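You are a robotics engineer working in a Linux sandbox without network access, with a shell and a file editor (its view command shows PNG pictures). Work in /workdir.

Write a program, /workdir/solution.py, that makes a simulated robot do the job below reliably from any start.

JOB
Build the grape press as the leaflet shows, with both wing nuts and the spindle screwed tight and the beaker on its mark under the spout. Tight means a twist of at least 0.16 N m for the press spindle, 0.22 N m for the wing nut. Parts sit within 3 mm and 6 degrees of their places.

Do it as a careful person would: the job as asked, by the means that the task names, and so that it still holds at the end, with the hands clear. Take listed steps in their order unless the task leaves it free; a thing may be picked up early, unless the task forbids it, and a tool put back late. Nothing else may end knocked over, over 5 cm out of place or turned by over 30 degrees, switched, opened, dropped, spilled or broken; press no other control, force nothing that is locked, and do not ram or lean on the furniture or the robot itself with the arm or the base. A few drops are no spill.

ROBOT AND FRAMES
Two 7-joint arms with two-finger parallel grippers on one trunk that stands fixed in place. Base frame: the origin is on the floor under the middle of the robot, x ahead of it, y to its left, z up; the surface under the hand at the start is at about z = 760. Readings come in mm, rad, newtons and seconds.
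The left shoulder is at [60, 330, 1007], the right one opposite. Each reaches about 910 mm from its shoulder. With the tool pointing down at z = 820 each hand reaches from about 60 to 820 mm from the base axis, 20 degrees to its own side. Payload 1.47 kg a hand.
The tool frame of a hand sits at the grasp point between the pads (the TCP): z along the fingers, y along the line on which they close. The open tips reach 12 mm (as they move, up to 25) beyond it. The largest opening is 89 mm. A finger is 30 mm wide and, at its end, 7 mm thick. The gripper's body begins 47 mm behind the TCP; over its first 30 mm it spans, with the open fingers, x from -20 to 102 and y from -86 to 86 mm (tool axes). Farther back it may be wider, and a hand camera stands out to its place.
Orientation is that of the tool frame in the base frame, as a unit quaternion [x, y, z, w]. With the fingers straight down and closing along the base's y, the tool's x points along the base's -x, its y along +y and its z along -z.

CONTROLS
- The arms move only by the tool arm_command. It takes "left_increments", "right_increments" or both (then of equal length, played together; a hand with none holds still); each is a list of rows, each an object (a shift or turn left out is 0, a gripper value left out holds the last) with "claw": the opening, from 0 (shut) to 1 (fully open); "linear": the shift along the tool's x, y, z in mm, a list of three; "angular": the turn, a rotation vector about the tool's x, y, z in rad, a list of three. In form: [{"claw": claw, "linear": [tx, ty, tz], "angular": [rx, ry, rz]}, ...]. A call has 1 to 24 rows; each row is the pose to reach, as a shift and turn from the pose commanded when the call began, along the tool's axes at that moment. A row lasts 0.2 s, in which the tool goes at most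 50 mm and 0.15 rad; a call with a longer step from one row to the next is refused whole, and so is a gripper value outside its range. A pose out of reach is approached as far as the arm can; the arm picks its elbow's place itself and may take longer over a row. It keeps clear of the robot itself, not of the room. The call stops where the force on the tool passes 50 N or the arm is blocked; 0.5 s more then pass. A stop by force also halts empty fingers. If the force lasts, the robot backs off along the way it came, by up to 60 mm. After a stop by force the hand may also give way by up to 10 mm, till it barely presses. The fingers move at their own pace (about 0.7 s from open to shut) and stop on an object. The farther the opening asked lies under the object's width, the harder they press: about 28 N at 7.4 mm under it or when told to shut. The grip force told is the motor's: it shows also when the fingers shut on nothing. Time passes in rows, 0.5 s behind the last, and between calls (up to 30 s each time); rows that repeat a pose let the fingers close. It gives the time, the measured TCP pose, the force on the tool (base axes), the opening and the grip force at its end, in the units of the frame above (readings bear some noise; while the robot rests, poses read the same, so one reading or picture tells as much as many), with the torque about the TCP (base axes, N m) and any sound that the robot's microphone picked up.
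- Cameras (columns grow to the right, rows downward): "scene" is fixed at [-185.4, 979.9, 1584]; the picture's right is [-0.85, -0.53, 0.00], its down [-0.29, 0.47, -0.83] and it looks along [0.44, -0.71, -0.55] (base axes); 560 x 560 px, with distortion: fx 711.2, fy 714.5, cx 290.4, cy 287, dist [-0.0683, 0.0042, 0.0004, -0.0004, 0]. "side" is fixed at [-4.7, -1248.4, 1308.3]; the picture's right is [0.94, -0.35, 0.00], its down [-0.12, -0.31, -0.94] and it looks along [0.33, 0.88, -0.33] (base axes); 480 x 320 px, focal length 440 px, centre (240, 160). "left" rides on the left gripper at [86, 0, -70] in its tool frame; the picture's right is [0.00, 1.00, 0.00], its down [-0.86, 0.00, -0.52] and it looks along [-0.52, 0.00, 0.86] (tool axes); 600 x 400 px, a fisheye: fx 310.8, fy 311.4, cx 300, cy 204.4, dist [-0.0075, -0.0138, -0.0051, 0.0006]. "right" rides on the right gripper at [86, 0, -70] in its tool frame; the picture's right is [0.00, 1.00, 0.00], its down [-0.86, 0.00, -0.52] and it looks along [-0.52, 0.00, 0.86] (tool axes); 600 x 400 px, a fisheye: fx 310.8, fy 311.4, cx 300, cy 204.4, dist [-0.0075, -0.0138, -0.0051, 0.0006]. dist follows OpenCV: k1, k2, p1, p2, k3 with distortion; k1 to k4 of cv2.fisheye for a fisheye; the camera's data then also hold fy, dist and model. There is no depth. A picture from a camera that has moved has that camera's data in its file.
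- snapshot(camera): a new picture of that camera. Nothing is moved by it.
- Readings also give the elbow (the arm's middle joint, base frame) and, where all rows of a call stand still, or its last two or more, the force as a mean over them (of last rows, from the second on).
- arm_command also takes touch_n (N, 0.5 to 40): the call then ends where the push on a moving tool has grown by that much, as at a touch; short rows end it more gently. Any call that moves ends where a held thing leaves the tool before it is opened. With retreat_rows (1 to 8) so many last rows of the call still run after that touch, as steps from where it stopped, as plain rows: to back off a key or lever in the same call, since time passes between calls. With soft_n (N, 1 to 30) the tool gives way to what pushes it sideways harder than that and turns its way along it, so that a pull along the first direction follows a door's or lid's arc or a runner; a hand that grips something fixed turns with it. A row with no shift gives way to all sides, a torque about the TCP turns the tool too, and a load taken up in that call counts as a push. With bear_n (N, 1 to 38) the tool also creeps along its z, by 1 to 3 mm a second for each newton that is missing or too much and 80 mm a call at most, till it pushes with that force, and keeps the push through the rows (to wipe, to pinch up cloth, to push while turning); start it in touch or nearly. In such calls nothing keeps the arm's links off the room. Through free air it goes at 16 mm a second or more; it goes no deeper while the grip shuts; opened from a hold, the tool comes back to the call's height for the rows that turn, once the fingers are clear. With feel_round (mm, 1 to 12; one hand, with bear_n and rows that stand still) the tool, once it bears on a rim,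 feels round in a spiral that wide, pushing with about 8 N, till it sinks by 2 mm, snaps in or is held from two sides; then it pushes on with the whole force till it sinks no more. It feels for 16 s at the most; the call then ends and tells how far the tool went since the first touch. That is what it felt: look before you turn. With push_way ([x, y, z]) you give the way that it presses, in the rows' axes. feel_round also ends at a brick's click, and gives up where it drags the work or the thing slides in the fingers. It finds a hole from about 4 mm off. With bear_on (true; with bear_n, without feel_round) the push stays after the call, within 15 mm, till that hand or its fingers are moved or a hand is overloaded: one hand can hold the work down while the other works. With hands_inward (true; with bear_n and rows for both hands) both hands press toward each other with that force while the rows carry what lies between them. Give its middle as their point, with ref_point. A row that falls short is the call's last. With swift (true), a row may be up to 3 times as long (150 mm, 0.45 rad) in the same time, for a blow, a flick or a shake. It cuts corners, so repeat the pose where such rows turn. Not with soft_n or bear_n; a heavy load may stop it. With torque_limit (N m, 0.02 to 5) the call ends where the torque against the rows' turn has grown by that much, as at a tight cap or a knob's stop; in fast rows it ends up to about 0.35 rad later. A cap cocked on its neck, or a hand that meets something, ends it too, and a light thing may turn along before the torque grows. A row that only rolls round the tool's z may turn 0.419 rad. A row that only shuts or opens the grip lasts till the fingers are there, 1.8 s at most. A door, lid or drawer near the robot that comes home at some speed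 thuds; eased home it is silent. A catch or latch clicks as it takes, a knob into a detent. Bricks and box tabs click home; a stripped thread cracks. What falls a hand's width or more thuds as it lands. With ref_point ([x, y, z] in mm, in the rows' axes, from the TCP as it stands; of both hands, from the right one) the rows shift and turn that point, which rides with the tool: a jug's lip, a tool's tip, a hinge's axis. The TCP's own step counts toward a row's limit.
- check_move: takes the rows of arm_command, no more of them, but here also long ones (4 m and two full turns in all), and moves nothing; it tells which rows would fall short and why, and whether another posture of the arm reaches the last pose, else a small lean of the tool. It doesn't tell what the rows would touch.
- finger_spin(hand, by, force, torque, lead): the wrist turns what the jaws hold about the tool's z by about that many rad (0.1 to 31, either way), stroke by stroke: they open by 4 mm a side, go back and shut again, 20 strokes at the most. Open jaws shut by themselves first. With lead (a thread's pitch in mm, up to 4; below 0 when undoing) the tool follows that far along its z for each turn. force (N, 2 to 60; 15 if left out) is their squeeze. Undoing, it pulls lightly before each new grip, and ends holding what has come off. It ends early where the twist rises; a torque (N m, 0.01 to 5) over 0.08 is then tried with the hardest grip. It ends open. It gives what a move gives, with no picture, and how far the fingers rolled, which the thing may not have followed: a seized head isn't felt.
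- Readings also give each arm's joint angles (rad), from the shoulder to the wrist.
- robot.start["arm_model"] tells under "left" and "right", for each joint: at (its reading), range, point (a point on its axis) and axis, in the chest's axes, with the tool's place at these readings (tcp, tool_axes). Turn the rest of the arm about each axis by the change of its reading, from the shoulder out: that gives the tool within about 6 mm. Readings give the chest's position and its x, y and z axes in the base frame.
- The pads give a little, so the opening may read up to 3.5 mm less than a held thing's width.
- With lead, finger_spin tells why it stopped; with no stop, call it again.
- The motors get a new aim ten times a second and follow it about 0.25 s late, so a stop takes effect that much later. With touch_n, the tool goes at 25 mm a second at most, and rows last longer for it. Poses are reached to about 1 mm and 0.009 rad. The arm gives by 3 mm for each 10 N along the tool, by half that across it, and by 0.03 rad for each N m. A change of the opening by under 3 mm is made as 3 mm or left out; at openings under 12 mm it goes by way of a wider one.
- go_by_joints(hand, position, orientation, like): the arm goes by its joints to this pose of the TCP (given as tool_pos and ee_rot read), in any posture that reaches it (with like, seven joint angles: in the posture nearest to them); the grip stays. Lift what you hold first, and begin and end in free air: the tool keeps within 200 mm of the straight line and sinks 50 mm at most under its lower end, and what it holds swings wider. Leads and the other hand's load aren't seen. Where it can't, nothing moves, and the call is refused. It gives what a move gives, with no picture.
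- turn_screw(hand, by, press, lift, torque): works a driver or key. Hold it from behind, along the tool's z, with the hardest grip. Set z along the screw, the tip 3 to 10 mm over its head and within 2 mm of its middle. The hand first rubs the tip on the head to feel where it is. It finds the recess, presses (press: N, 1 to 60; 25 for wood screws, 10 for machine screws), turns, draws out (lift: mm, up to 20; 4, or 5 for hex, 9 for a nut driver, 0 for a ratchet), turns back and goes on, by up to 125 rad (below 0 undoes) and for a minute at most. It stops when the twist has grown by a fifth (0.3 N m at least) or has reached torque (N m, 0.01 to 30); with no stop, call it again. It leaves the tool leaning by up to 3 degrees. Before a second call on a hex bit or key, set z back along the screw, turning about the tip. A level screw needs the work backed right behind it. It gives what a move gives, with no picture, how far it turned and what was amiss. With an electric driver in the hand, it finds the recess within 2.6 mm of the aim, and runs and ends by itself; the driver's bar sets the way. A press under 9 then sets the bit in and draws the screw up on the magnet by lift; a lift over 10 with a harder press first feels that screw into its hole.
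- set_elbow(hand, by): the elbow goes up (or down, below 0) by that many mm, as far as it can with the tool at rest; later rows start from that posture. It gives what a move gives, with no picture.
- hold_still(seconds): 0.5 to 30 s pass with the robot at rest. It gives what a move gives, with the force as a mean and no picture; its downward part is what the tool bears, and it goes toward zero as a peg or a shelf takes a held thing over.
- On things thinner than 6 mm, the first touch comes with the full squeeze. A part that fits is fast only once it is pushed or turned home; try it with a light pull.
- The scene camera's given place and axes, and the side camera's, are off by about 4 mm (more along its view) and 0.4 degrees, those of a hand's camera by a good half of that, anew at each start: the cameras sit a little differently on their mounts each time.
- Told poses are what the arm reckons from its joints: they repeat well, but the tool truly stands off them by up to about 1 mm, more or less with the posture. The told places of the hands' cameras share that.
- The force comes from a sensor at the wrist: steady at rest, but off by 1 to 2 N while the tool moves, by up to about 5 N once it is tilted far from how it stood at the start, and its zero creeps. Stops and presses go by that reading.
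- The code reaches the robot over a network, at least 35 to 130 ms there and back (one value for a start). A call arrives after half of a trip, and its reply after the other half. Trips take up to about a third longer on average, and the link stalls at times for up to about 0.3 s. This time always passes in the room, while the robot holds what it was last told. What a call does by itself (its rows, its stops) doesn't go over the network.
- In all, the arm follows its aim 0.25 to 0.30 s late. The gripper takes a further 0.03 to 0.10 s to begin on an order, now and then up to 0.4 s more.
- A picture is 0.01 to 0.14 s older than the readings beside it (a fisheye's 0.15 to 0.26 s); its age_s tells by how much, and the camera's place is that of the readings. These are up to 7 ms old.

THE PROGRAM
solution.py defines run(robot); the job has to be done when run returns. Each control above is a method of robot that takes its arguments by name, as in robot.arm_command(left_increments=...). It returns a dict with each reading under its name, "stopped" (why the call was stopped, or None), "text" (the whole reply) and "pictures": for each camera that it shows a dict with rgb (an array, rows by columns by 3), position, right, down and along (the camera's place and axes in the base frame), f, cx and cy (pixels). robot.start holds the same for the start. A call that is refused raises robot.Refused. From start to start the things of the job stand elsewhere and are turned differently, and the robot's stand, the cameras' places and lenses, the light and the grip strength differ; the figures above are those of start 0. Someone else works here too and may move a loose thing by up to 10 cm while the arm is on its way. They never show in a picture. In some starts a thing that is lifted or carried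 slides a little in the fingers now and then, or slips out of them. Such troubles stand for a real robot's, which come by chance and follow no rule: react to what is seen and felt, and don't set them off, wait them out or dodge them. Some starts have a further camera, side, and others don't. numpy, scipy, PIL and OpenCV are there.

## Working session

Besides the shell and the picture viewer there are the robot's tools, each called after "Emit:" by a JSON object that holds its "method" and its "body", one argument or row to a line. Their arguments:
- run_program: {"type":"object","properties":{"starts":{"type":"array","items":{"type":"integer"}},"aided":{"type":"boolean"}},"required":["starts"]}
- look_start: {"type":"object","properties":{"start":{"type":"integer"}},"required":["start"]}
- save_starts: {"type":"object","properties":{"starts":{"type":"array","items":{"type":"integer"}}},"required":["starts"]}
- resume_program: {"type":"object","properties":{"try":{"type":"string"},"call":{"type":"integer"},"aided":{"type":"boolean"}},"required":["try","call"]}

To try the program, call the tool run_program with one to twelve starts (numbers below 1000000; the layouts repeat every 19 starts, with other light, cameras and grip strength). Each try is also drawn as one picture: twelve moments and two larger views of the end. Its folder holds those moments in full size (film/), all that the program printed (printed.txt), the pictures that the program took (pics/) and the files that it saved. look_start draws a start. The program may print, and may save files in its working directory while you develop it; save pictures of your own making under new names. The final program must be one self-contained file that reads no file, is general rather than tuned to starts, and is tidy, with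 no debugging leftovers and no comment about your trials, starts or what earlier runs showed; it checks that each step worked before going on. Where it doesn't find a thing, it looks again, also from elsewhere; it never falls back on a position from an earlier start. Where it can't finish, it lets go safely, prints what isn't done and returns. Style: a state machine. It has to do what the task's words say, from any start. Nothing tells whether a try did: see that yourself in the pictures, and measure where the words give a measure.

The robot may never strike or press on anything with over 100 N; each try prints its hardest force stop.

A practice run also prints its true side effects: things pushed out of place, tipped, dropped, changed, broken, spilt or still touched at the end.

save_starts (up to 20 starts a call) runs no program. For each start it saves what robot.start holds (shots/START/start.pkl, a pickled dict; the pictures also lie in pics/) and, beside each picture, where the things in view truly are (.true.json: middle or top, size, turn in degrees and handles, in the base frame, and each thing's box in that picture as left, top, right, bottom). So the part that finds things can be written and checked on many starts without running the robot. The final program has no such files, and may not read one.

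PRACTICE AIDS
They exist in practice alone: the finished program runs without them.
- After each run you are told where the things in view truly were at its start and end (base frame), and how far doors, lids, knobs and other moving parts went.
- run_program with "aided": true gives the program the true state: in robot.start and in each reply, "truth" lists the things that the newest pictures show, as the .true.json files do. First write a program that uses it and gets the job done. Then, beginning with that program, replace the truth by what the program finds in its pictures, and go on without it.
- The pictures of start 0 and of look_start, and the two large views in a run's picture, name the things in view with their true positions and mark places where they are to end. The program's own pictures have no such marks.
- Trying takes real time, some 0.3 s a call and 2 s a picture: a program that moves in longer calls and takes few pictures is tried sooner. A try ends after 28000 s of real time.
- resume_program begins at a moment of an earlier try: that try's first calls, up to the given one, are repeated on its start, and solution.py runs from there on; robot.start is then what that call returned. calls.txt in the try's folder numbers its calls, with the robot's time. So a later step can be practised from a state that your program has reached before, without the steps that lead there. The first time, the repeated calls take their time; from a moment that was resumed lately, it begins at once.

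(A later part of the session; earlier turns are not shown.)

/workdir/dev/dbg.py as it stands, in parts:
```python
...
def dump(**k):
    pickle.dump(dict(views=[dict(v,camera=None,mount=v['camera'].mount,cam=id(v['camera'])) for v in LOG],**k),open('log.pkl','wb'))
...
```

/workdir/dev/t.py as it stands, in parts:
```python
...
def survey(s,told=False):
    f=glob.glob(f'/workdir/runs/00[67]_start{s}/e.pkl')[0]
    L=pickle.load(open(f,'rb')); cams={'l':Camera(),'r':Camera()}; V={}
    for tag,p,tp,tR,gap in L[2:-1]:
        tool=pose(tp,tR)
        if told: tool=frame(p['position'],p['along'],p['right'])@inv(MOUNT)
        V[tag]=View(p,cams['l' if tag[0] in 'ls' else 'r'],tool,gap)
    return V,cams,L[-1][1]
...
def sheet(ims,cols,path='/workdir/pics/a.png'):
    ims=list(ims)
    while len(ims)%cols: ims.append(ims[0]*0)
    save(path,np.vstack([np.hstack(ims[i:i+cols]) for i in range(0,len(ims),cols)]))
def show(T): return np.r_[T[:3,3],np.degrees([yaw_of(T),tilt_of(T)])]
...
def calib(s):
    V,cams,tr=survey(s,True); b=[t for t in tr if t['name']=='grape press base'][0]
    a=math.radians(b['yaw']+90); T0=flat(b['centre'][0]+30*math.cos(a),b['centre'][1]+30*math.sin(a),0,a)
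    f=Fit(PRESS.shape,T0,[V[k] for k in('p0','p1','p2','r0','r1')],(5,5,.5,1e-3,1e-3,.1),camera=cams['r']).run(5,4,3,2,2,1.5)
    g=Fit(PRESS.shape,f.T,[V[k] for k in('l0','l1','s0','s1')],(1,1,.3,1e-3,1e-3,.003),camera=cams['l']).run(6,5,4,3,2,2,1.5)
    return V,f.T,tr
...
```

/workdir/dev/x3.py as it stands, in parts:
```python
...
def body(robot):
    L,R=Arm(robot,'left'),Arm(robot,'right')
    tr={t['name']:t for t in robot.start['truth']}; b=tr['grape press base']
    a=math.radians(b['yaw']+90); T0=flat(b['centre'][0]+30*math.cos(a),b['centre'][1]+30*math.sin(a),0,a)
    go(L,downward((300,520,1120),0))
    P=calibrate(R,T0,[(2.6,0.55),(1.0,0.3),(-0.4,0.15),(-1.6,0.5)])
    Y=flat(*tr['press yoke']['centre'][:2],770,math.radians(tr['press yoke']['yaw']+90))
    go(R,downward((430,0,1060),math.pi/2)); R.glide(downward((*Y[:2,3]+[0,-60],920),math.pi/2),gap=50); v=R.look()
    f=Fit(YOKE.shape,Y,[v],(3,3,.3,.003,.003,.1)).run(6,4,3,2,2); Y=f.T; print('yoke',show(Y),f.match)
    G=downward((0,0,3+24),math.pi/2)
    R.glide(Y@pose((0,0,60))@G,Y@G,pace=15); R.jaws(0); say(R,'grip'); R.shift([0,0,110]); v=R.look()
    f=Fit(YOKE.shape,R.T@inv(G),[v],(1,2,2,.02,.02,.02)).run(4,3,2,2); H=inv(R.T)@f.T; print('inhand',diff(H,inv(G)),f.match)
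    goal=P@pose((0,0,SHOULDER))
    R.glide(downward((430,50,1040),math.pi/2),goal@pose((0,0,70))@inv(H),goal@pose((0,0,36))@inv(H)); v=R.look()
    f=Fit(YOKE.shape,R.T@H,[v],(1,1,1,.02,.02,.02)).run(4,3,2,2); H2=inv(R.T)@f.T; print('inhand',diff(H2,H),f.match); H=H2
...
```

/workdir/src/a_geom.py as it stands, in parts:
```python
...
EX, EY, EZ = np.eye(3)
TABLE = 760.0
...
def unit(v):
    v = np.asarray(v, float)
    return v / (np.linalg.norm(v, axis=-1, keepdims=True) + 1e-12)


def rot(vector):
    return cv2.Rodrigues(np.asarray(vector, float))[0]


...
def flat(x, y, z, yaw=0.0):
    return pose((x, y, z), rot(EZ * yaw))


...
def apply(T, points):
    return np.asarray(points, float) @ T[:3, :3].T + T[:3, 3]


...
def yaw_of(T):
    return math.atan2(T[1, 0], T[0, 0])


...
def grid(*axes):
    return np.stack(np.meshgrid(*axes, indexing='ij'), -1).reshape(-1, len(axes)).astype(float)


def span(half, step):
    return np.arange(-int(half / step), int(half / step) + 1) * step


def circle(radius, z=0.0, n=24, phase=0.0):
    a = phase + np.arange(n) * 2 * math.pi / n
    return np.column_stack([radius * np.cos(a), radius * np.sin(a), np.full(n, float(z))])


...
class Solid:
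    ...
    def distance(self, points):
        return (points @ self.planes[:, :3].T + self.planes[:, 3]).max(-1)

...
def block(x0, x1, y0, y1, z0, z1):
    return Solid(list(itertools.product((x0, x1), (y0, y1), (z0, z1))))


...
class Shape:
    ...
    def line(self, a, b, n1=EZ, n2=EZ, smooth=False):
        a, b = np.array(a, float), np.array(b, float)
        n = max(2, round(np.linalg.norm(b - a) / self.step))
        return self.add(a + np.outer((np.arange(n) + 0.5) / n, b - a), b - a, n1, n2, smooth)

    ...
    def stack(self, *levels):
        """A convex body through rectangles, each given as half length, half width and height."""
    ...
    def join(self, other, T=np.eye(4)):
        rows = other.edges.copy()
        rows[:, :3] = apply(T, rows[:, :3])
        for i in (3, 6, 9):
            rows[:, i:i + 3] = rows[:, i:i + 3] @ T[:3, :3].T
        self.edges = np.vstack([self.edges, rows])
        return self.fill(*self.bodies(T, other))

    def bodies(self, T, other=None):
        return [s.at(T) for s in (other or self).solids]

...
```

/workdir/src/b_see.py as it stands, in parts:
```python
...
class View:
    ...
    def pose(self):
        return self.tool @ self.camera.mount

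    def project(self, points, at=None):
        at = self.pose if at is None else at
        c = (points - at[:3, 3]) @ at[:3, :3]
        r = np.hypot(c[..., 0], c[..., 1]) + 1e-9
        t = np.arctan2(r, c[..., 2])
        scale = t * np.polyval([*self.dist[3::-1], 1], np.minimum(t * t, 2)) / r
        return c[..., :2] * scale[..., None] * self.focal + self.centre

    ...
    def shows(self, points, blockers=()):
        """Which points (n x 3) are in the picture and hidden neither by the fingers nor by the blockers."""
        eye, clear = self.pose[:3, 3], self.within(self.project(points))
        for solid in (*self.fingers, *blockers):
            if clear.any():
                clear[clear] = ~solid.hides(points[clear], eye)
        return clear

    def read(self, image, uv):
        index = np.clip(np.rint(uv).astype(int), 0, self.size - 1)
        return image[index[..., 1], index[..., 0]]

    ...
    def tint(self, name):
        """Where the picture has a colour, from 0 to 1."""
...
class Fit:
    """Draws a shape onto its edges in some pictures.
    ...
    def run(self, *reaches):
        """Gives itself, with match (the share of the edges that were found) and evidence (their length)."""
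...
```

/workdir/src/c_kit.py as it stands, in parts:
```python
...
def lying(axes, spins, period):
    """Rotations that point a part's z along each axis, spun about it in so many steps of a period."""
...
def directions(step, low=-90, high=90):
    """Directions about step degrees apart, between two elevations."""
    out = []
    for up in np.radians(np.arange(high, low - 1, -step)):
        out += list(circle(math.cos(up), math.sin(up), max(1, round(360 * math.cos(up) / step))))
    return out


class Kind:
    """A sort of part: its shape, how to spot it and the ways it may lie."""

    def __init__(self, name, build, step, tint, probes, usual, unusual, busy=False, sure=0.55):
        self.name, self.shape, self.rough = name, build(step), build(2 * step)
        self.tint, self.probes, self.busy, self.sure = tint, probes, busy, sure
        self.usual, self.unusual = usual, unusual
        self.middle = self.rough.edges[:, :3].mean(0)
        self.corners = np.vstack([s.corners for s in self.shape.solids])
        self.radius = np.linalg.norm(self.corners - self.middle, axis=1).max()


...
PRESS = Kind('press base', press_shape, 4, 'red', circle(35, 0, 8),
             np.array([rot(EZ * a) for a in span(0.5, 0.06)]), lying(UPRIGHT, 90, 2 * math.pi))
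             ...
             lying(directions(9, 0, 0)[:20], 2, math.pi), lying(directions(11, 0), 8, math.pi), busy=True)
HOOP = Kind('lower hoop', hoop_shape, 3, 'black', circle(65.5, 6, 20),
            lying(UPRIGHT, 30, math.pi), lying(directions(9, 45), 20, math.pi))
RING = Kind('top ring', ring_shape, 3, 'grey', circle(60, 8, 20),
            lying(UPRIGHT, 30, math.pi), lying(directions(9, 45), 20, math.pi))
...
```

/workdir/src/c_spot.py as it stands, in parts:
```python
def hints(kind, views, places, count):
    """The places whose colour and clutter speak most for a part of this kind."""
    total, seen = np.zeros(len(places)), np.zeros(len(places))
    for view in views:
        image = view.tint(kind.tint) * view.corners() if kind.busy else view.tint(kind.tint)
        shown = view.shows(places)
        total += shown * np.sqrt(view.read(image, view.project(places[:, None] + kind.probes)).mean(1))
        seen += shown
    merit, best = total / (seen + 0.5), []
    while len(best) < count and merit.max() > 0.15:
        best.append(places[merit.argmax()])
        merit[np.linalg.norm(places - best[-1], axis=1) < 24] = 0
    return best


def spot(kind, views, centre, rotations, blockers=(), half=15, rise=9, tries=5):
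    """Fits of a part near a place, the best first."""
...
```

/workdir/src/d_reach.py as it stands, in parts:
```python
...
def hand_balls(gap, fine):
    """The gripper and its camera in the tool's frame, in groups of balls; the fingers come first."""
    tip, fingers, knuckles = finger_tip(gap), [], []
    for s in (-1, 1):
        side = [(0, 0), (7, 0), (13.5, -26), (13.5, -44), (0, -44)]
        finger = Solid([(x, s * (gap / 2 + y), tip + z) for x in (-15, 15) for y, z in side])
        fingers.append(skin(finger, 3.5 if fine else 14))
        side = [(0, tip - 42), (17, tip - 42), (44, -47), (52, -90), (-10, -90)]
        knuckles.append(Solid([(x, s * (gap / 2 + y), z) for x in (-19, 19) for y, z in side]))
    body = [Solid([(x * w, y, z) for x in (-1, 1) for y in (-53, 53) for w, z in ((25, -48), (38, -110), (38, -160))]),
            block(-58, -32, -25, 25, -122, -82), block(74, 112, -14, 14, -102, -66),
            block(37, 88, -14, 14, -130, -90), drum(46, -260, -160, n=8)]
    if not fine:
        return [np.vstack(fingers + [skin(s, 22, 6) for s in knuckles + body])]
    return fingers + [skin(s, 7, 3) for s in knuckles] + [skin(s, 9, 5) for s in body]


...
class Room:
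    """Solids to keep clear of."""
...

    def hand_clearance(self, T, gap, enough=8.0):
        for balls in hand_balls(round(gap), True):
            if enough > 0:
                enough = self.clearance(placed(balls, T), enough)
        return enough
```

```bash
cd /workdir && cut -c1-170 runs/014_start15/printed.txt
```

```text
start time: 357.0 [980.8 -28.6] F [ 0.  -0.1 -0.5] M [0. 0. 0.] gap 57.2 ['fingers rolled: 2.304', 'strokes: 3', 'stopped: the twist at the wrist rose to the torque asked
shut time: 361.1 [977.6  -28.49] F [-0.2 -0.3 -0.3] M [ 0.01 -0.06  0.05] gap 16.5 []
step time: 363.5 [977.6  -30.02] F [-0.5 -0.3  0.2] M [ 0.01 -0.01  0.25] gap 16.5 []
step time: 364.7 [977.7  -31.91] F [ 0.1  0.  -0.2] M [ 0.02 -0.01  0.22] gap 16.5 []
step time: 365.9 [977.7  -33.46] F [-0.1 -0.1 -0.3] M [ 0.04 -0.03  0.23] gap 16.8 []
step time: 367.1 [977.8  -35.06] F [-0.1  0.1 -0.2] M [ 0.03 -0.03  0.22] gap 16.8 []
  rest time: 368.6 [977.8  -35.17] F [-0.6 -0.1 -0.1] M [ 0.05 -0.05  0.17] gap 16.8 []
step time: 369.8 [977.8  -36.83] F [-0.4 -0.2 -0.1] M [ 0.05 -0.01  0.2 ] gap 16.8 []
step time: 371.0 [977.9  -38.79] F [-0.1 -0.1 -0.3] M [ 0.01 -0.02  0.2 ] gap 16.8 []
step time: 372.2 [978.2  -40.35] F [-2.4  0.8  0.1] M [0.09 0.   0.17] gap 16.8 []
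step time: 373.4 [978.2 -42.2] F [ 0.2  0.  -0.3] M [ 0.05 -0.06  0.16] gap 16.8 []
  rest time: 375.0 [978.2 -42.2] F [ 1.4 -0.1 -0.3] M [ 0.03 -0.08  0.16] gap 16.8 []
step time: 376.2 [978.2  -43.94] F [1.9 1.6 1.3] M [ 0.05 -0.04  0.16] gap 16.8 []
step time: 377.4 [978.2  -45.69] F [0.6 2.5 1.5] M [ 0.06 -0.02  0.13] gap 17.2 []
step time: 378.6 [978.3  -47.54] F [2.2 2.3 1.4] M [ 0.02 -0.06  0.12] gap 16.8 []
step time: 379.8 [978.3  -49.18] F [2.2 1.8 1.3] M [ 0.07 -0.07  0.12] gap 16.8 []
  rest time: 381.4 [978.3  -49.18] F [2.5 2.  1.1] M [ 0.08 -0.11  0.1 ] gap 16.8 []
step time: 382.6 [978.3  -51.18] F [0.6 2.8 1.9] M [ 0.02 -0.04 -0.03] gap 16.8 []
step time: 383.8 [978.4  -52.46] F [1.  2.4 1.7] M [ 0.08 -0.01  0.08] gap 16.8 []
step time: 385.0 [978.4  -54.51] F [2.1 2.2 1.3] M [ 0.07 -0.09  0.08] gap 16.8 []
step time: 386.2 [978.5  -55.95] F [2.1 2.1 1.3] M [ 0.06 -0.06  0.07] gap 16.8 []
  rest time: 387.7 [978.5  -55.95] F [2.3 2.  1.3] M [ 0.08 -0.04  0.05] gap 16.8 []
step time: 388.9 [978.6 -58. ] F [2.4 2.2 1.3] M [ 0.09 -0.09  0.02] gap 16.8 []
step time: 390.1 [978.7  -59.85] F [2.1 2.3 1.2] M [ 0.12 -0.11  0.01] gap 16.5 []
step time: 391.3 [978.7  -61.44] F [2.1 2.1 1.3] M [ 0.06 -0.07  0.01] gap 16.5 []
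step time: 392.5 [978.8  -63.03] F [2.3 2.6 1.2] M [ 0.1  -0.07  0.  ] gap 16.5 []
  rest time: 394.1 [978.8  -63.03] F [2.3 2.6 1.2] M [ 0.1  -0.07 -0.01] gap 16.5 []
step time: 395.3 [978.8  -64.84] F [1.6 2.3 1.4] M [ 0.04 -0.1   0.01] gap 16.0 []
step time: 396.5 [978.8  -66.17] F [1.7 1.8 1.3] M [ 0.33 -0.07  0.22] gap 16.0 []
step time: 397.7 [978.9  -67.41] F [1.4 1.9 1.4] M [ 0.16 -0.28  0.39] gap 16.5 []
step time: 398.9 [978.9  -69.06] F [1.8 1.9 1.6] M [ 0.27 -0.19  0.53] gap 16.8 []
  rest time: 400.5 [978.9  -69.06] F [1.7 2.1 1.5] M [ 0.19 -0.27  0.5 ] gap 16.8 []
step time: 401.7 [978.9  -70.62] F [1.9 1.8 1.6] M [ 0.23 -0.25  0.71] gap 16.8 []
step time: 402.9 [978.9  -72.02] F [3.1 1.5 1.1] M [ 0.09 -0.22  0.77] gap 17.5 []
step time: 404.1 [978.9  -73.49] F [1.8 2.1 1.9] M [ 0.24 -0.18  1.05] gap 17.5 []
step time: 405.3 [979.   -75.21] F [1.7 1.5 1.7] M [ 0.21 -0.24  1.1 ] gap 18.0 []
  rest time: 406.8 [978.9  -75.46] F [2.1 2.1 1.2] M [-0.04 -0.42  0.87] gap 18.0 []
step time: 408.0 [979.   -76.77] F [1.9 1.6 1.8] M [ 0.14 -0.29  1.11] gap 18.5 []
step time: 409.2 [978.9  -78.56] F [2.4 1.9 1.4] M [-0.11 -0.48  1.01] gap 18.5 []
step time: 410.4 [979.   -80.18] F [2.5 1.  2. ] M [ 0.32 -0.11  1.08] gap 18.8 []
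step time: 411.6 [978.9  -81.81] F [1.9 1.6 2.1] M [ 0.15 -0.27  1.18] gap 18.8 []
  rest time: 413.2 [978.9  -81.97] F [3.  0.8 1.7] M [ 0.32 -0.1   0.97] gap 18.8 []
step time: 414.4 [978.9 -84. ] F [2.4 1.9 1.7] M [-0.08 -0.44  0.93] gap 19.5 []
step time: 415.6 [978.9  -85.54] F [2.6 1.7 1.5] M [-0.07 -0.43  0.92] gap 20.5 []
step time: 416.8 [978.7  -87.25] F [2.4 1.8 1.7] M [ 0.12 -0.28  0.88] gap 20.8 []
step time: 418.0 [978.7  -88.87] F [2.8 1.7 1.3] M [-0.04 -0.41  0.9 ] gap 21.5 []
  rest time: 419.5 [978.7  -88.87] F [2.3 2.3 1.6] M [-0.04 -0.4   0.89] gap 21.2 []
step time: 420.7 [978.7  -90.65] F [2.7 3.7 1.2] M [-0.07 -0.46  0.91] gap 21.5 []
step time: 421.9 [978.7  -92.43] F [2.9 3.6 1.4] M [ 0.03 -0.33  0.88] gap 22.5 []
step time: 423.1 [978.6  -94.13] F [2.7 4.3 1.6] M [ 0.16 -0.25  0.96] gap 22.8 []
step time: 424.4 [978.6  -95.68] F [3.2 4.3 1.2] M [-0.07 -0.39  0.9 ] gap 23.5 []
  rest time: 425.9 [978.5  -95.68] F [3.1 4.  1.5] M [ 0.19 -0.21  0.86] gap 23.2 []
step time: 427.1 [978.5  -97.54] F [4.9 5.5 0.8] M [-0.04 -0.38  0.88] gap 23.5 []
step time: 428.3 [978.5  -99.24] F [3.6 6.2 0.9] M [-0.02 -0.35  0.85] gap 24.0 []
step time: 429.5 [ 978.5  -101.03] F [3.7 6.1 0.9] M [ 0.03 -0.32  0.84] gap 24.8 []
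step time: 430.7 [ 978.4  -102.91] F [4.2 6.1 0.9] M [ 0.08 -0.32  0.84] gap 25.2 []
  rest time: 432.3 [ 978.4  -102.91] F [4.1 6.2 1. ] M [ 0.22 -0.21  0.84] gap 24.8 []
step time: 433.7 [ 978.3  -104.54] F [3.3 5.7 1.5] M [ 0.19 -0.2   0.86] gap 25.2 []
```

```bash
cd /workdir && cat > /tmp/o.py <<'EOF'
exec(open('/workdir/dev/t.py').read())
ims=[]
for s in (0,1,3,5,7,9,12,15,17):
    V,cams,tr=survey(s,True)
    b=[t for t in tr if t['name']=='grape press base'][0]
    xs=np.arange(950,100,-2.6); ys=np.arange(750,-750,-2.6)
    G=np.stack(np.meshgrid(xs,ys,indexing='ij'),-1); P=np.dstack([G,np.full(G.shape[:2],762.)])
    out=np.zeros(G.shape[:2]+(3,),np.uint8); best=np.zeros(G.shape[:2])
    for k,v in V.items():
        uv=v.project(P); d=unit(P-v.pose[:3,3]); w=-d[...,2]*v.shows(P.reshape(-1,3)).reshape(G.shape[:2])*(1 if k[0] in 'lrp' else 0.7)
        im=cv2.remap(v.rgb,uv.astype(np.float32),None,cv2.INTER_LINEAR); m=w>best; out[m]=im[m]; best[m]=w[m]
    out=(255*(out/255.)**0.7).astype(np.uint8)
    for x in range(200,901,100): cv2.line(out,(0,int((950-x)/2.6)),(8,int((950-x)/2.6)),(255,255,0),1)
    cv2.putText(out,str(s),(12,16),0,0.6,(255,255,255),2); ims.append(out)
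sheet(ims,3)
EOF
OPENBLAS_NUM_THREADS=1 python3 /tmp/o.py
```

```text
(no output)
```

View /workdir/pics/a.png

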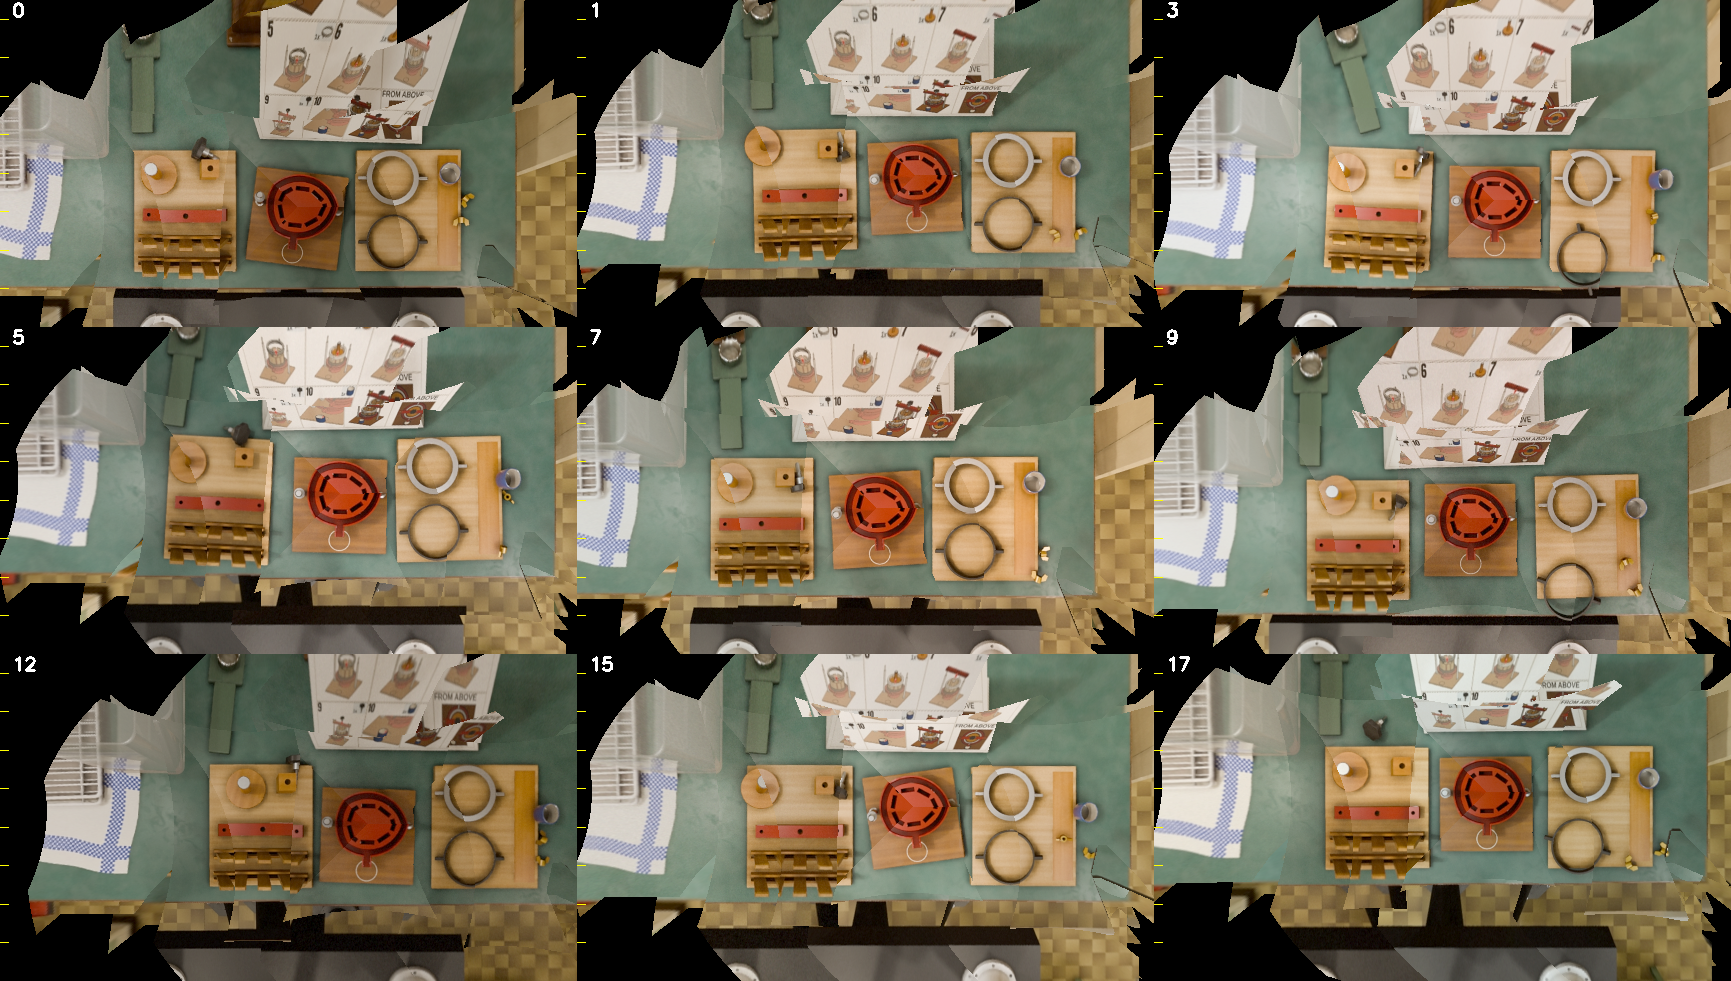

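```bash
cd /workdir && cat > /tmp/f1.py <<'EOF'
exec(open('/workdir/dev/t.py').read())
# trays and leaflet relative to press, fitted from rough guesses
RACK=Kind('rack',rack_shape,5,'warm',grid(span(140,35),span(120,30),[0]),np.array([rot(EZ*a) for a in span(0.2,0.04)]),None)
MAT=Kind('mat',mat_shape,5,'warm',grid(span(140,35),span(120,30),[0]),np.array([rot(EZ*a) for a in span(0.2,0.04)]),None)
LEAF=Kind('leaf',leaflet_shape,5,'grey',np.array([(75.5*u,y,131*u) for u in span(0.9,0.3) for y in span(200,40)]),np.array([rot(EZ*a) for a in span(0.3,0.03)]),None)
for s in range(19):
    V,P,tr=calib(s); vs=list(V.values()); bl=PRESS.shape.bodies(P); out=[]
    for K,keys in ((RACK,('l0','l1')),(MAT,('r0','r1')),(LEAF,('p0','p1','p2'))):
        t=time.time(); views=[V[k] for k in keys]
        H=hints(K,views,grid(550+span(300,12),span(700,12),[K.middle[2] if K is LEAF else 770]),1)
        c=H[0]+(K.middle*(1,1,0) if K is not LEAF else 0); c[2]=K.middle[2]
        f=spot(K,views,c,K.usual,bl,half=45,rise=0,tries=1)[0]
        out.append(f'{K.name} hint {np.round(c[:2]-apply(f.T,K.middle)[:2])} {np.round(show(f.T)-np.r_[P[:3,3],0,0],1)} {f.match:.2f} {time.time()-t:.1f}s')
    print(s,' | '.join(out))
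EOF
OPENBLAS_NUM_THREADS=1 python3 /tmp/f1.py
```

```text
0 rack hint [-10.   7.] [-10.8 292.1  -0.5  -0.1   0.1] 0.71 0.4s | mat hint [4. 9.] [ -10.3 -289.5   -1.1   -0.     0.4] 0.81 0.2s | leaf hint [-52.  31.] [ 170.2 -111.7    3.     0.3    0.6] 0.59 0.2s
1 rack hint [-26. -48.] [-214.2  318.     6.2   -0.1    4.5] 0.19 0.2s | mat hint [2. 1.] [ -44.3 -287.8   -1.5   -0.1    0.3] 0.78 0.2s | leaf hint [ -9. -39.] [261.2  61.1   0.3   0.    0.4] 0.74 0.2s
2 rack hint [3. 8.] [-46.7 294.7  -0.7  -0.    0.2] 0.74 0.3s | mat hint [-10.   2.] [ -45.6 -290.1   -1.5   -0.2    0.4] 0.80 0.2s | leaf hint [-30.  -3.] [-236.6  120.5    0.3    2.6    2.9] 0.06 0.2s
3 rack hint [10. -1.] [-24.6 300.4  -0.2  -2.3   0.1] 0.69 0.4s | mat hint [-9. -5.] [ -26.  -284.6   -1.2   -1.1    0.3] 0.76 0.2s | leaf hint [  8. -31.] [  2.4 382.    5.1  -2.    2.5] 0.41 0.2s
4 rack hint [3. 4.] [-54.5 286.3  -0.4   0.2   0.1] 0.74 0.3s | mat hint [ 0. -9.] [ -49.7 -293.5   -1.3   -0.     0.3] 0.74 0.2s | leaf hint [-45. -10.] [146.1   0.1   5.5  -0.    0.1] 0.99 0.2s
5 rack hint [-13.  -2.] [-15.6 311.5   0.7  -3.1   0. ] 0.70 0.3s | mat hint [-3. -3.] [ -13.7 -286.9   -1.4    1.1    0.1] 0.79 0.2s | leaf hint [-25. -37.] [283.2  28.3  -1.4   1.2   0.4] 0.85 0.1s
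6 rack hint [-13.  -5.] [-13.4 272.9  -0.1  -0.1   0.1] 0.69 0.3s | mat hint [11. 13.] [ -12.8 -310.1   -1.2   -0.1    0.2] 0.81 0.2s | leaf hint [-43.   4.] [282.9  65.7   9.2  10.7   5.1] 0.46 0.2s
7 rack hint [-10.  -5.] [-29.3 293.5  -0.9   0.1   0.2] 0.72 0.3s | mat hint [-12.  -1.] [ -27.2 -288.4   -0.3   -0.1    0.4] 0.76 0.2s | leaf hint [ -6. -18.] [-218.4  224.6    5.2    2.6    9.6] 0.34 0.1s
8 rack hint [10. 11.] [-37.5 301.5  -0.4  -0.2   0. ] 0.72 0.3s | mat hint [-12.  -7.] [ -40.4 -281.6   -1.5   -0.1    0.1] 0.79 0.2s | leaf hint [ 10. -30.] [ 19.3 488.9  25.1   1.2   9.6] 0.35 0.2s
9 rack hint [9. 8.] [-55.9 289.4  -1.1   0.1   0.1] 0.69 0.4s | mat hint [-4. -8.] [ -45.8 -312.    -1.5    1.2    0.5] 0.76 0.2s | leaf hint [-30.  45.] [-251.3   76.1    0.3    1.     1. ] 0.04 0.2s
10 rack hint [ 27. -45.] [-245.6  286.8    1.4    0.     0.6] 0.19 0.2s | mat hint [ 1. -7.] [ -23.9 -302.3   -1.     1.1    0.3] 0.81 0.2s | leaf hint [-3.  6.] [-286.   161.8    0.1    1.6    2.9] 0.05 0.2s
11 rack hint [-16. -15.] [-262.9  301.7    2.3   -0.5    0.8] 0.20 0.2s | mat hint [ 11. -10.] [ -49.2 -293.    -0.9   -0.2    0.3] 0.82 0.2s | leaf hint [17.  4.] [-19.4 384.   17.   -6.2   3.8] 0.39 0.2s
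12 rack hint [-5. 35.] [-245.3  219.7   -4.8   -0.5    3. ] 0.17 0.2s | mat hint [13. -7.] [  -7.6 -305.9   -1.1   -0.2    0.1] 0.82 0.2s | leaf hint [47.  7.] [149.5 -83.7   5.6  -1.1   2.9] 0.95 0.2s
13 rack hint [ 3. 11.] [-50.8 289.2  -0.3  -0.3   0.2] 0.72 0.3s | mat hint [-7.  0.] [ -51.  -292.2   -1.3   -0.     0.2] 0.78 0.2s | leaf hint [-7.  0.] [118.9 130.    5.3   1.6   0.5] 0.73 0.3s
14 rack hint [-11.  -4.] [-39.9 299.8  -0.2  -0.4   0.1] 0.69 0.3s | mat hint [ 4. -0.] [ -40.5 -285.1   -1.1    0.     0.3] 0.77 0.2s | leaf hint [-24.   9.] [-239.    97.7   -0.     1.8    2. ] 0.06 0.2s
15 rack hint [-12.  -3.] [-53.6 288.2  -0.1   0.    0.1] 0.71 0.4s | mat hint [-2.  1.] [ -48.8 -295.8   -0.8    0.1    0.3] 0.81 0.2s | leaf hint [-44. -14.] [144.9  13.1   5.3  -0.5   0.1] 0.99 0.3s
16 rack hint [ 3. -0.] [-46.1 288.   -0.2   2.2   0.1] 0.72 0.3s | mat hint [-9. -4.] [ -45.6 -290.6   -1.    -0.1    0.3] 0.84 0.2s | leaf hint [-31.  15.] [121.8  56.8   5.3   1.5   1.3] 0.75 0.2s
17 rack hint [-14.   9.] [-79.9 276.1  -2.2   0.1   0.7] 0.41 0.3s | mat hint [10. -9.] [ -38.7 -302.9   -1.5   -0.1    0.3] 0.77 0.2s | leaf hint [-52.  10.] [150.2 -42.8   7.8   2.7   0.9] 0.51 0.3s
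18 rack hint [6. 4.] [-47.3 303.5   0.2  -0.3   0.2] 0.73 0.3s | mat hint [-12.  -7.] [ -36.6 -275.    -1.9   -0.1    0.2] 0.78 0.2s | leaf hint [-50.  42.] [139.6 -60.8   4.5  -2.    0.9] 0.62 0.2s
```

```bash
cd /workdir && python3 - <<'EOF'
import re
s=open('src/c_kit.py').read()
i=s.index('class Kind:')
s=s[:i]+'''def rotations_about_z(half, step):
    return np.array([rot(EZ * a) for a in span(half, step)])


class Kind:
    """A sort of thing: its shape, how to spot it and the ways it may lie.

    Where its middle lies at height over the ground, the probes round that middle show its tint.
    """

    def __init__(self, name, build, step, tint, height, probes, usual, unusual=None, busy=False, sure=0.55):
        self.name, self.shape, self.rough = name, build(step), build(2 * step)
        self.tint, self.height, self.probes, self.busy, self.sure = tint, height, probes, busy, sure
        self.usual, self.unusual = usual, usual if unusual is None else unusual
        self.middle = self.rough.edges[:, :3].mean(0)
        self.corners = np.vstack([s.corners for s in self.shape.solids])
        self.radius = np.linalg.norm(self.corners - self.middle, axis=1).max()


UPRIGHT = [EZ]
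TRAY_AREA = grid(span(140, 35), span(120, 30), [0])
PRESS = Kind('press base', press_shape, 4, 'red', 60, circle(40, 12, 8) + (15, 0, 0),
             rotations_about_z(0.5, 0.06), lying(UPRIGHT, 90, 2 * math.pi))
RACK = Kind('rack tray', rack_shape, 5, 'warm', 18, TRAY_AREA + (40, 0, -8), rotations_about_z(0.2, 0.04))
MAT = Kind('mat tray', mat_shape, 5, 'warm', 10, TRAY_AREA + (0, 40, 0), rotations_about_z(0.2, 0.04))
LEAFLET = Kind('leaflet', leaflet_shape, 5, 'white', 131,
               np.array([(75 * u, y, 131 * u) for u in span(0.9, 0.3) for y in span(200, 40)]),
               rotations_about_z(0.3, 0.03))
STAVE = Kind('stave', stave_shape, 2, 'warm', 6, circle(6, 0, 4),
             lying(directions(9, 0, 0)[:20], 2, math.pi), lying(directions(11, 0), 8, math.pi), busy=True)
HOOP = Kind('lower hoop', hoop_shape, 3, 'black', 8, circle(65.5, 6, 20),
            lying(UPRIGHT, 30, math.pi), lying(directions(9, 45), 20, math.pi))
RING = Kind('top ring', ring_shape, 3, 'grey', 10, circle(60, 8, 20),
            lying(UPRIGHT, 30, math.pi), lying(directions(9, 45), 20, math.pi))
PLUNGER = Kind('plunger', plunger_shape, 3, 'grey', 20, circle(6, 54, 4),
               lying(UPRIGHT, 1, math.pi), lying(directions(9, 0), 1, math.pi))
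YOKE = Kind('yoke', yoke_shape, 3, 'red', 9, circle(10, 8, 6),
            lying(UPRIGHT, 60, math.pi), lying(directions(15, 0), 36, math.pi))
NUT = Kind('wing nut', nut_shape, 1.5, 'warm', 9, circle(5, 0, 4),
           lying(directions(15), 12, math.pi), busy=True, sure=0.5)
SPINDLE = Kind('spindle', spindle_shape, 1.5, 'black', 20, circle(12, 6, 8),
               lying(directions(9, 0, 54), 2, math.pi / 3), lying(directions(10), 2, math.pi / 3), sure=0.45)
BEAKER = Kind('beaker', beaker_shape, 2, 'blue', 20, circle(24, 8, 12),
              lying(directions(9, 45), 1, math.pi), lying(directions(10), 1, math.pi))
'''
open('src/c_kit.py','w').write(s)
s=open('src/b_see.py').read()
s=s.replace("""                    'blue':""","""                    'white': (light > 0.8) & (pure < 0.3) & ~green,
                    'blue':""")
open('src/b_see.py','w').write(s)
s=open('src/c_spot.py').read()
s=s.replace("< 24] = 0","< max(20, 0.5 * kind.radius)] = 0")
open('src/c_spot.py','w').write(s)
s=open('src/d_reach.py').read()
s=s.replace('''    def hand_clearance(''','''    def ground(self, xy):
        """The height of the uppermost solid at each of some places."""
        height = np.full(len(xy), TABLE)
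        for solid in self.solids:
            up = solid.planes[solid.planes[:, 2] > 0.1]
            top = (-(xy @ up[:, :2].T + up[:, 3]) / up[:, 2]).min(1)
            height = np.where(solid.distance(np.column_stack([xy, top])) < 0.1, np.maximum(height, top), height)
        return height

    def hand_clearance(''')
s=s.replace("for w, z in ((25, -48), (38, -110), (38, -160))]),","for w, z in ((18, -50), (35, -110), (35, -160))]),")
open('src/d_reach.py','w').write(s)
EOF
cat > /tmp/f2.py <<'EOF'
exec(open('/workdir/dev/t.py').read())
for K in (PRESS,RACK,MAT,LEAFLET,STAVE,HOOP,RING,PLUNGER,YOKE,NUT,SPINDLE,BEAKER): print(K.name,K.middle,round(K.radius),len(K.shape.edges),len(K.usual),len(K.unusual))
def search(K,views,c,half,count,bl,room,step=5,**kw):
    xy=c[:2]+grid(span(half[0],step),span(half[1],step)); pl=np.column_stack([xy,room.ground(xy)+K.height])
    fs=[]
    for i,h in enumerate(hints(K,views,pl,count)):
        r=spot(K,views,h,K.usual,bl,**kw)
        if r: r[0].hint=(i,np.round(h-apply(r[0].T,K.middle))); fs.append(r[0])
    return sorted(fs,key=lambda f:-f.evidence)
table=block(0,1200,-1000,1000,700,760); RES={}
for s in range(19):
    V,P,tr=calib(s); bl=PRESS.shape.bodies(P); out=[]; tr={t['name']:t for t in tr}; res={'P':P}
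    L=[V['l0'],V['l1']]; R=[V['r0'],V['r1']]
    for K,views in ((RACK,L),(MAT,R)):
        f=search(K,views,np.array([550,0]),(300,700),4,bl,Room([table]),12,half=42,rise=0,tries=1)[0]
        f=Fit(K.shape,flat(*f.T[:2,3],0,yaw_of(f.T)),views,(5,5,.1,1e-3,1e-3,.05),blockers=bl).run(4,3,2); res[K.name]=f.T
        bl=bl+K.shape.bodies(f.T); out.append(f'{K.name[:4]} {f.match:.2f}')
    room=Room([table]+bl)
    for K,views,c,name in ((YOKE,L,RACK,'press yoke'),(PLUNGER,L,RACK,'pressing plunger'),(SPINDLE,L+[V['s0'],V['s1']],RACK,None),(RING,R,MAT,'top ring'),(HOOP,R,MAT,'lower hoop'),(BEAKER,R,MAT,'juice beaker')):
        t=time.time(); fs=search(K,views,res[c.name][:3,3],(230,200),5,bl,room,tries=2)
        if not fs: out.append(K.name+' NONE'); continue
        f=fs[0]; other=max([g.match for g in fs if np.linalg.norm(apply(g.T,K.middle)-apply(f.T,K.middle))>15]+[0])
        e=np.round(np.linalg.norm(apply(f.T,K.middle)[:2]-tr[name]['centre'][:2])) if name in tr else '-'
        out.append(f'{K.name[-6:]} e{e} {f.match:.2f}/{other:.2f} h{f.hint[0]}:{np.abs(f.hint[1]).max():.0f} {time.time()-t:.1f}s'); res[K.name]=f.T
        bl=bl+K.shape.bodies(f.T)
    RES[s]=res
    print(s,' | '.join(out))
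pickle.dump(RES,open('/tmp/res.pkl','wb'))
EOF
OPENBLAS_NUM_THREADS=1 python3 /tmp/f2.py
```

```text
press base [ -3.21   0.   860.04] 213 5440 17 90
rack tray [-46.38  -6.29 782.  ] 247 784 11 11
mat tray [  0.   -37.75 770.51] 232 380 11 11
leaflet [ 75.5   0.  891. ] 321 288 21 21
stave [ 0.  0. 38.] 40 288 40 1456
lower hoop [-0. -0.  8.] 88 680 30 1780
top ring [-0.   -0.    8.67] 88 652 30 1780
plunger [-0.   -0.   34.47] 60 1432 1 275
yoke [-0.  0.  9.] 115 464 60 3744
wing nut [-0.    0.    8.65] 23 502 2208 2208
spindle [ -0.    0.  -21.9] 42 2408 476 824
beaker [-0.   -0.   19.18] 31 1088 89 412Traceback (most recent call last):
  File "/tmp/f2.py", line 15, in <module>
    f=search(K,views,np.array([550,0]),(300,700),4,bl,Room([table]),12,half=42,rise=0,tries=1)[0]
      ~~~~~~^^^^^^^^^^^^^^^^^^^^^^^^^^^^^^^^^^^^^^^^^^^^^^^^^^^^^^^^^^^^^^^^^^^^^^^^^^^^^^^^^^
TypeError: search() got multiple values for argument 'half'
```

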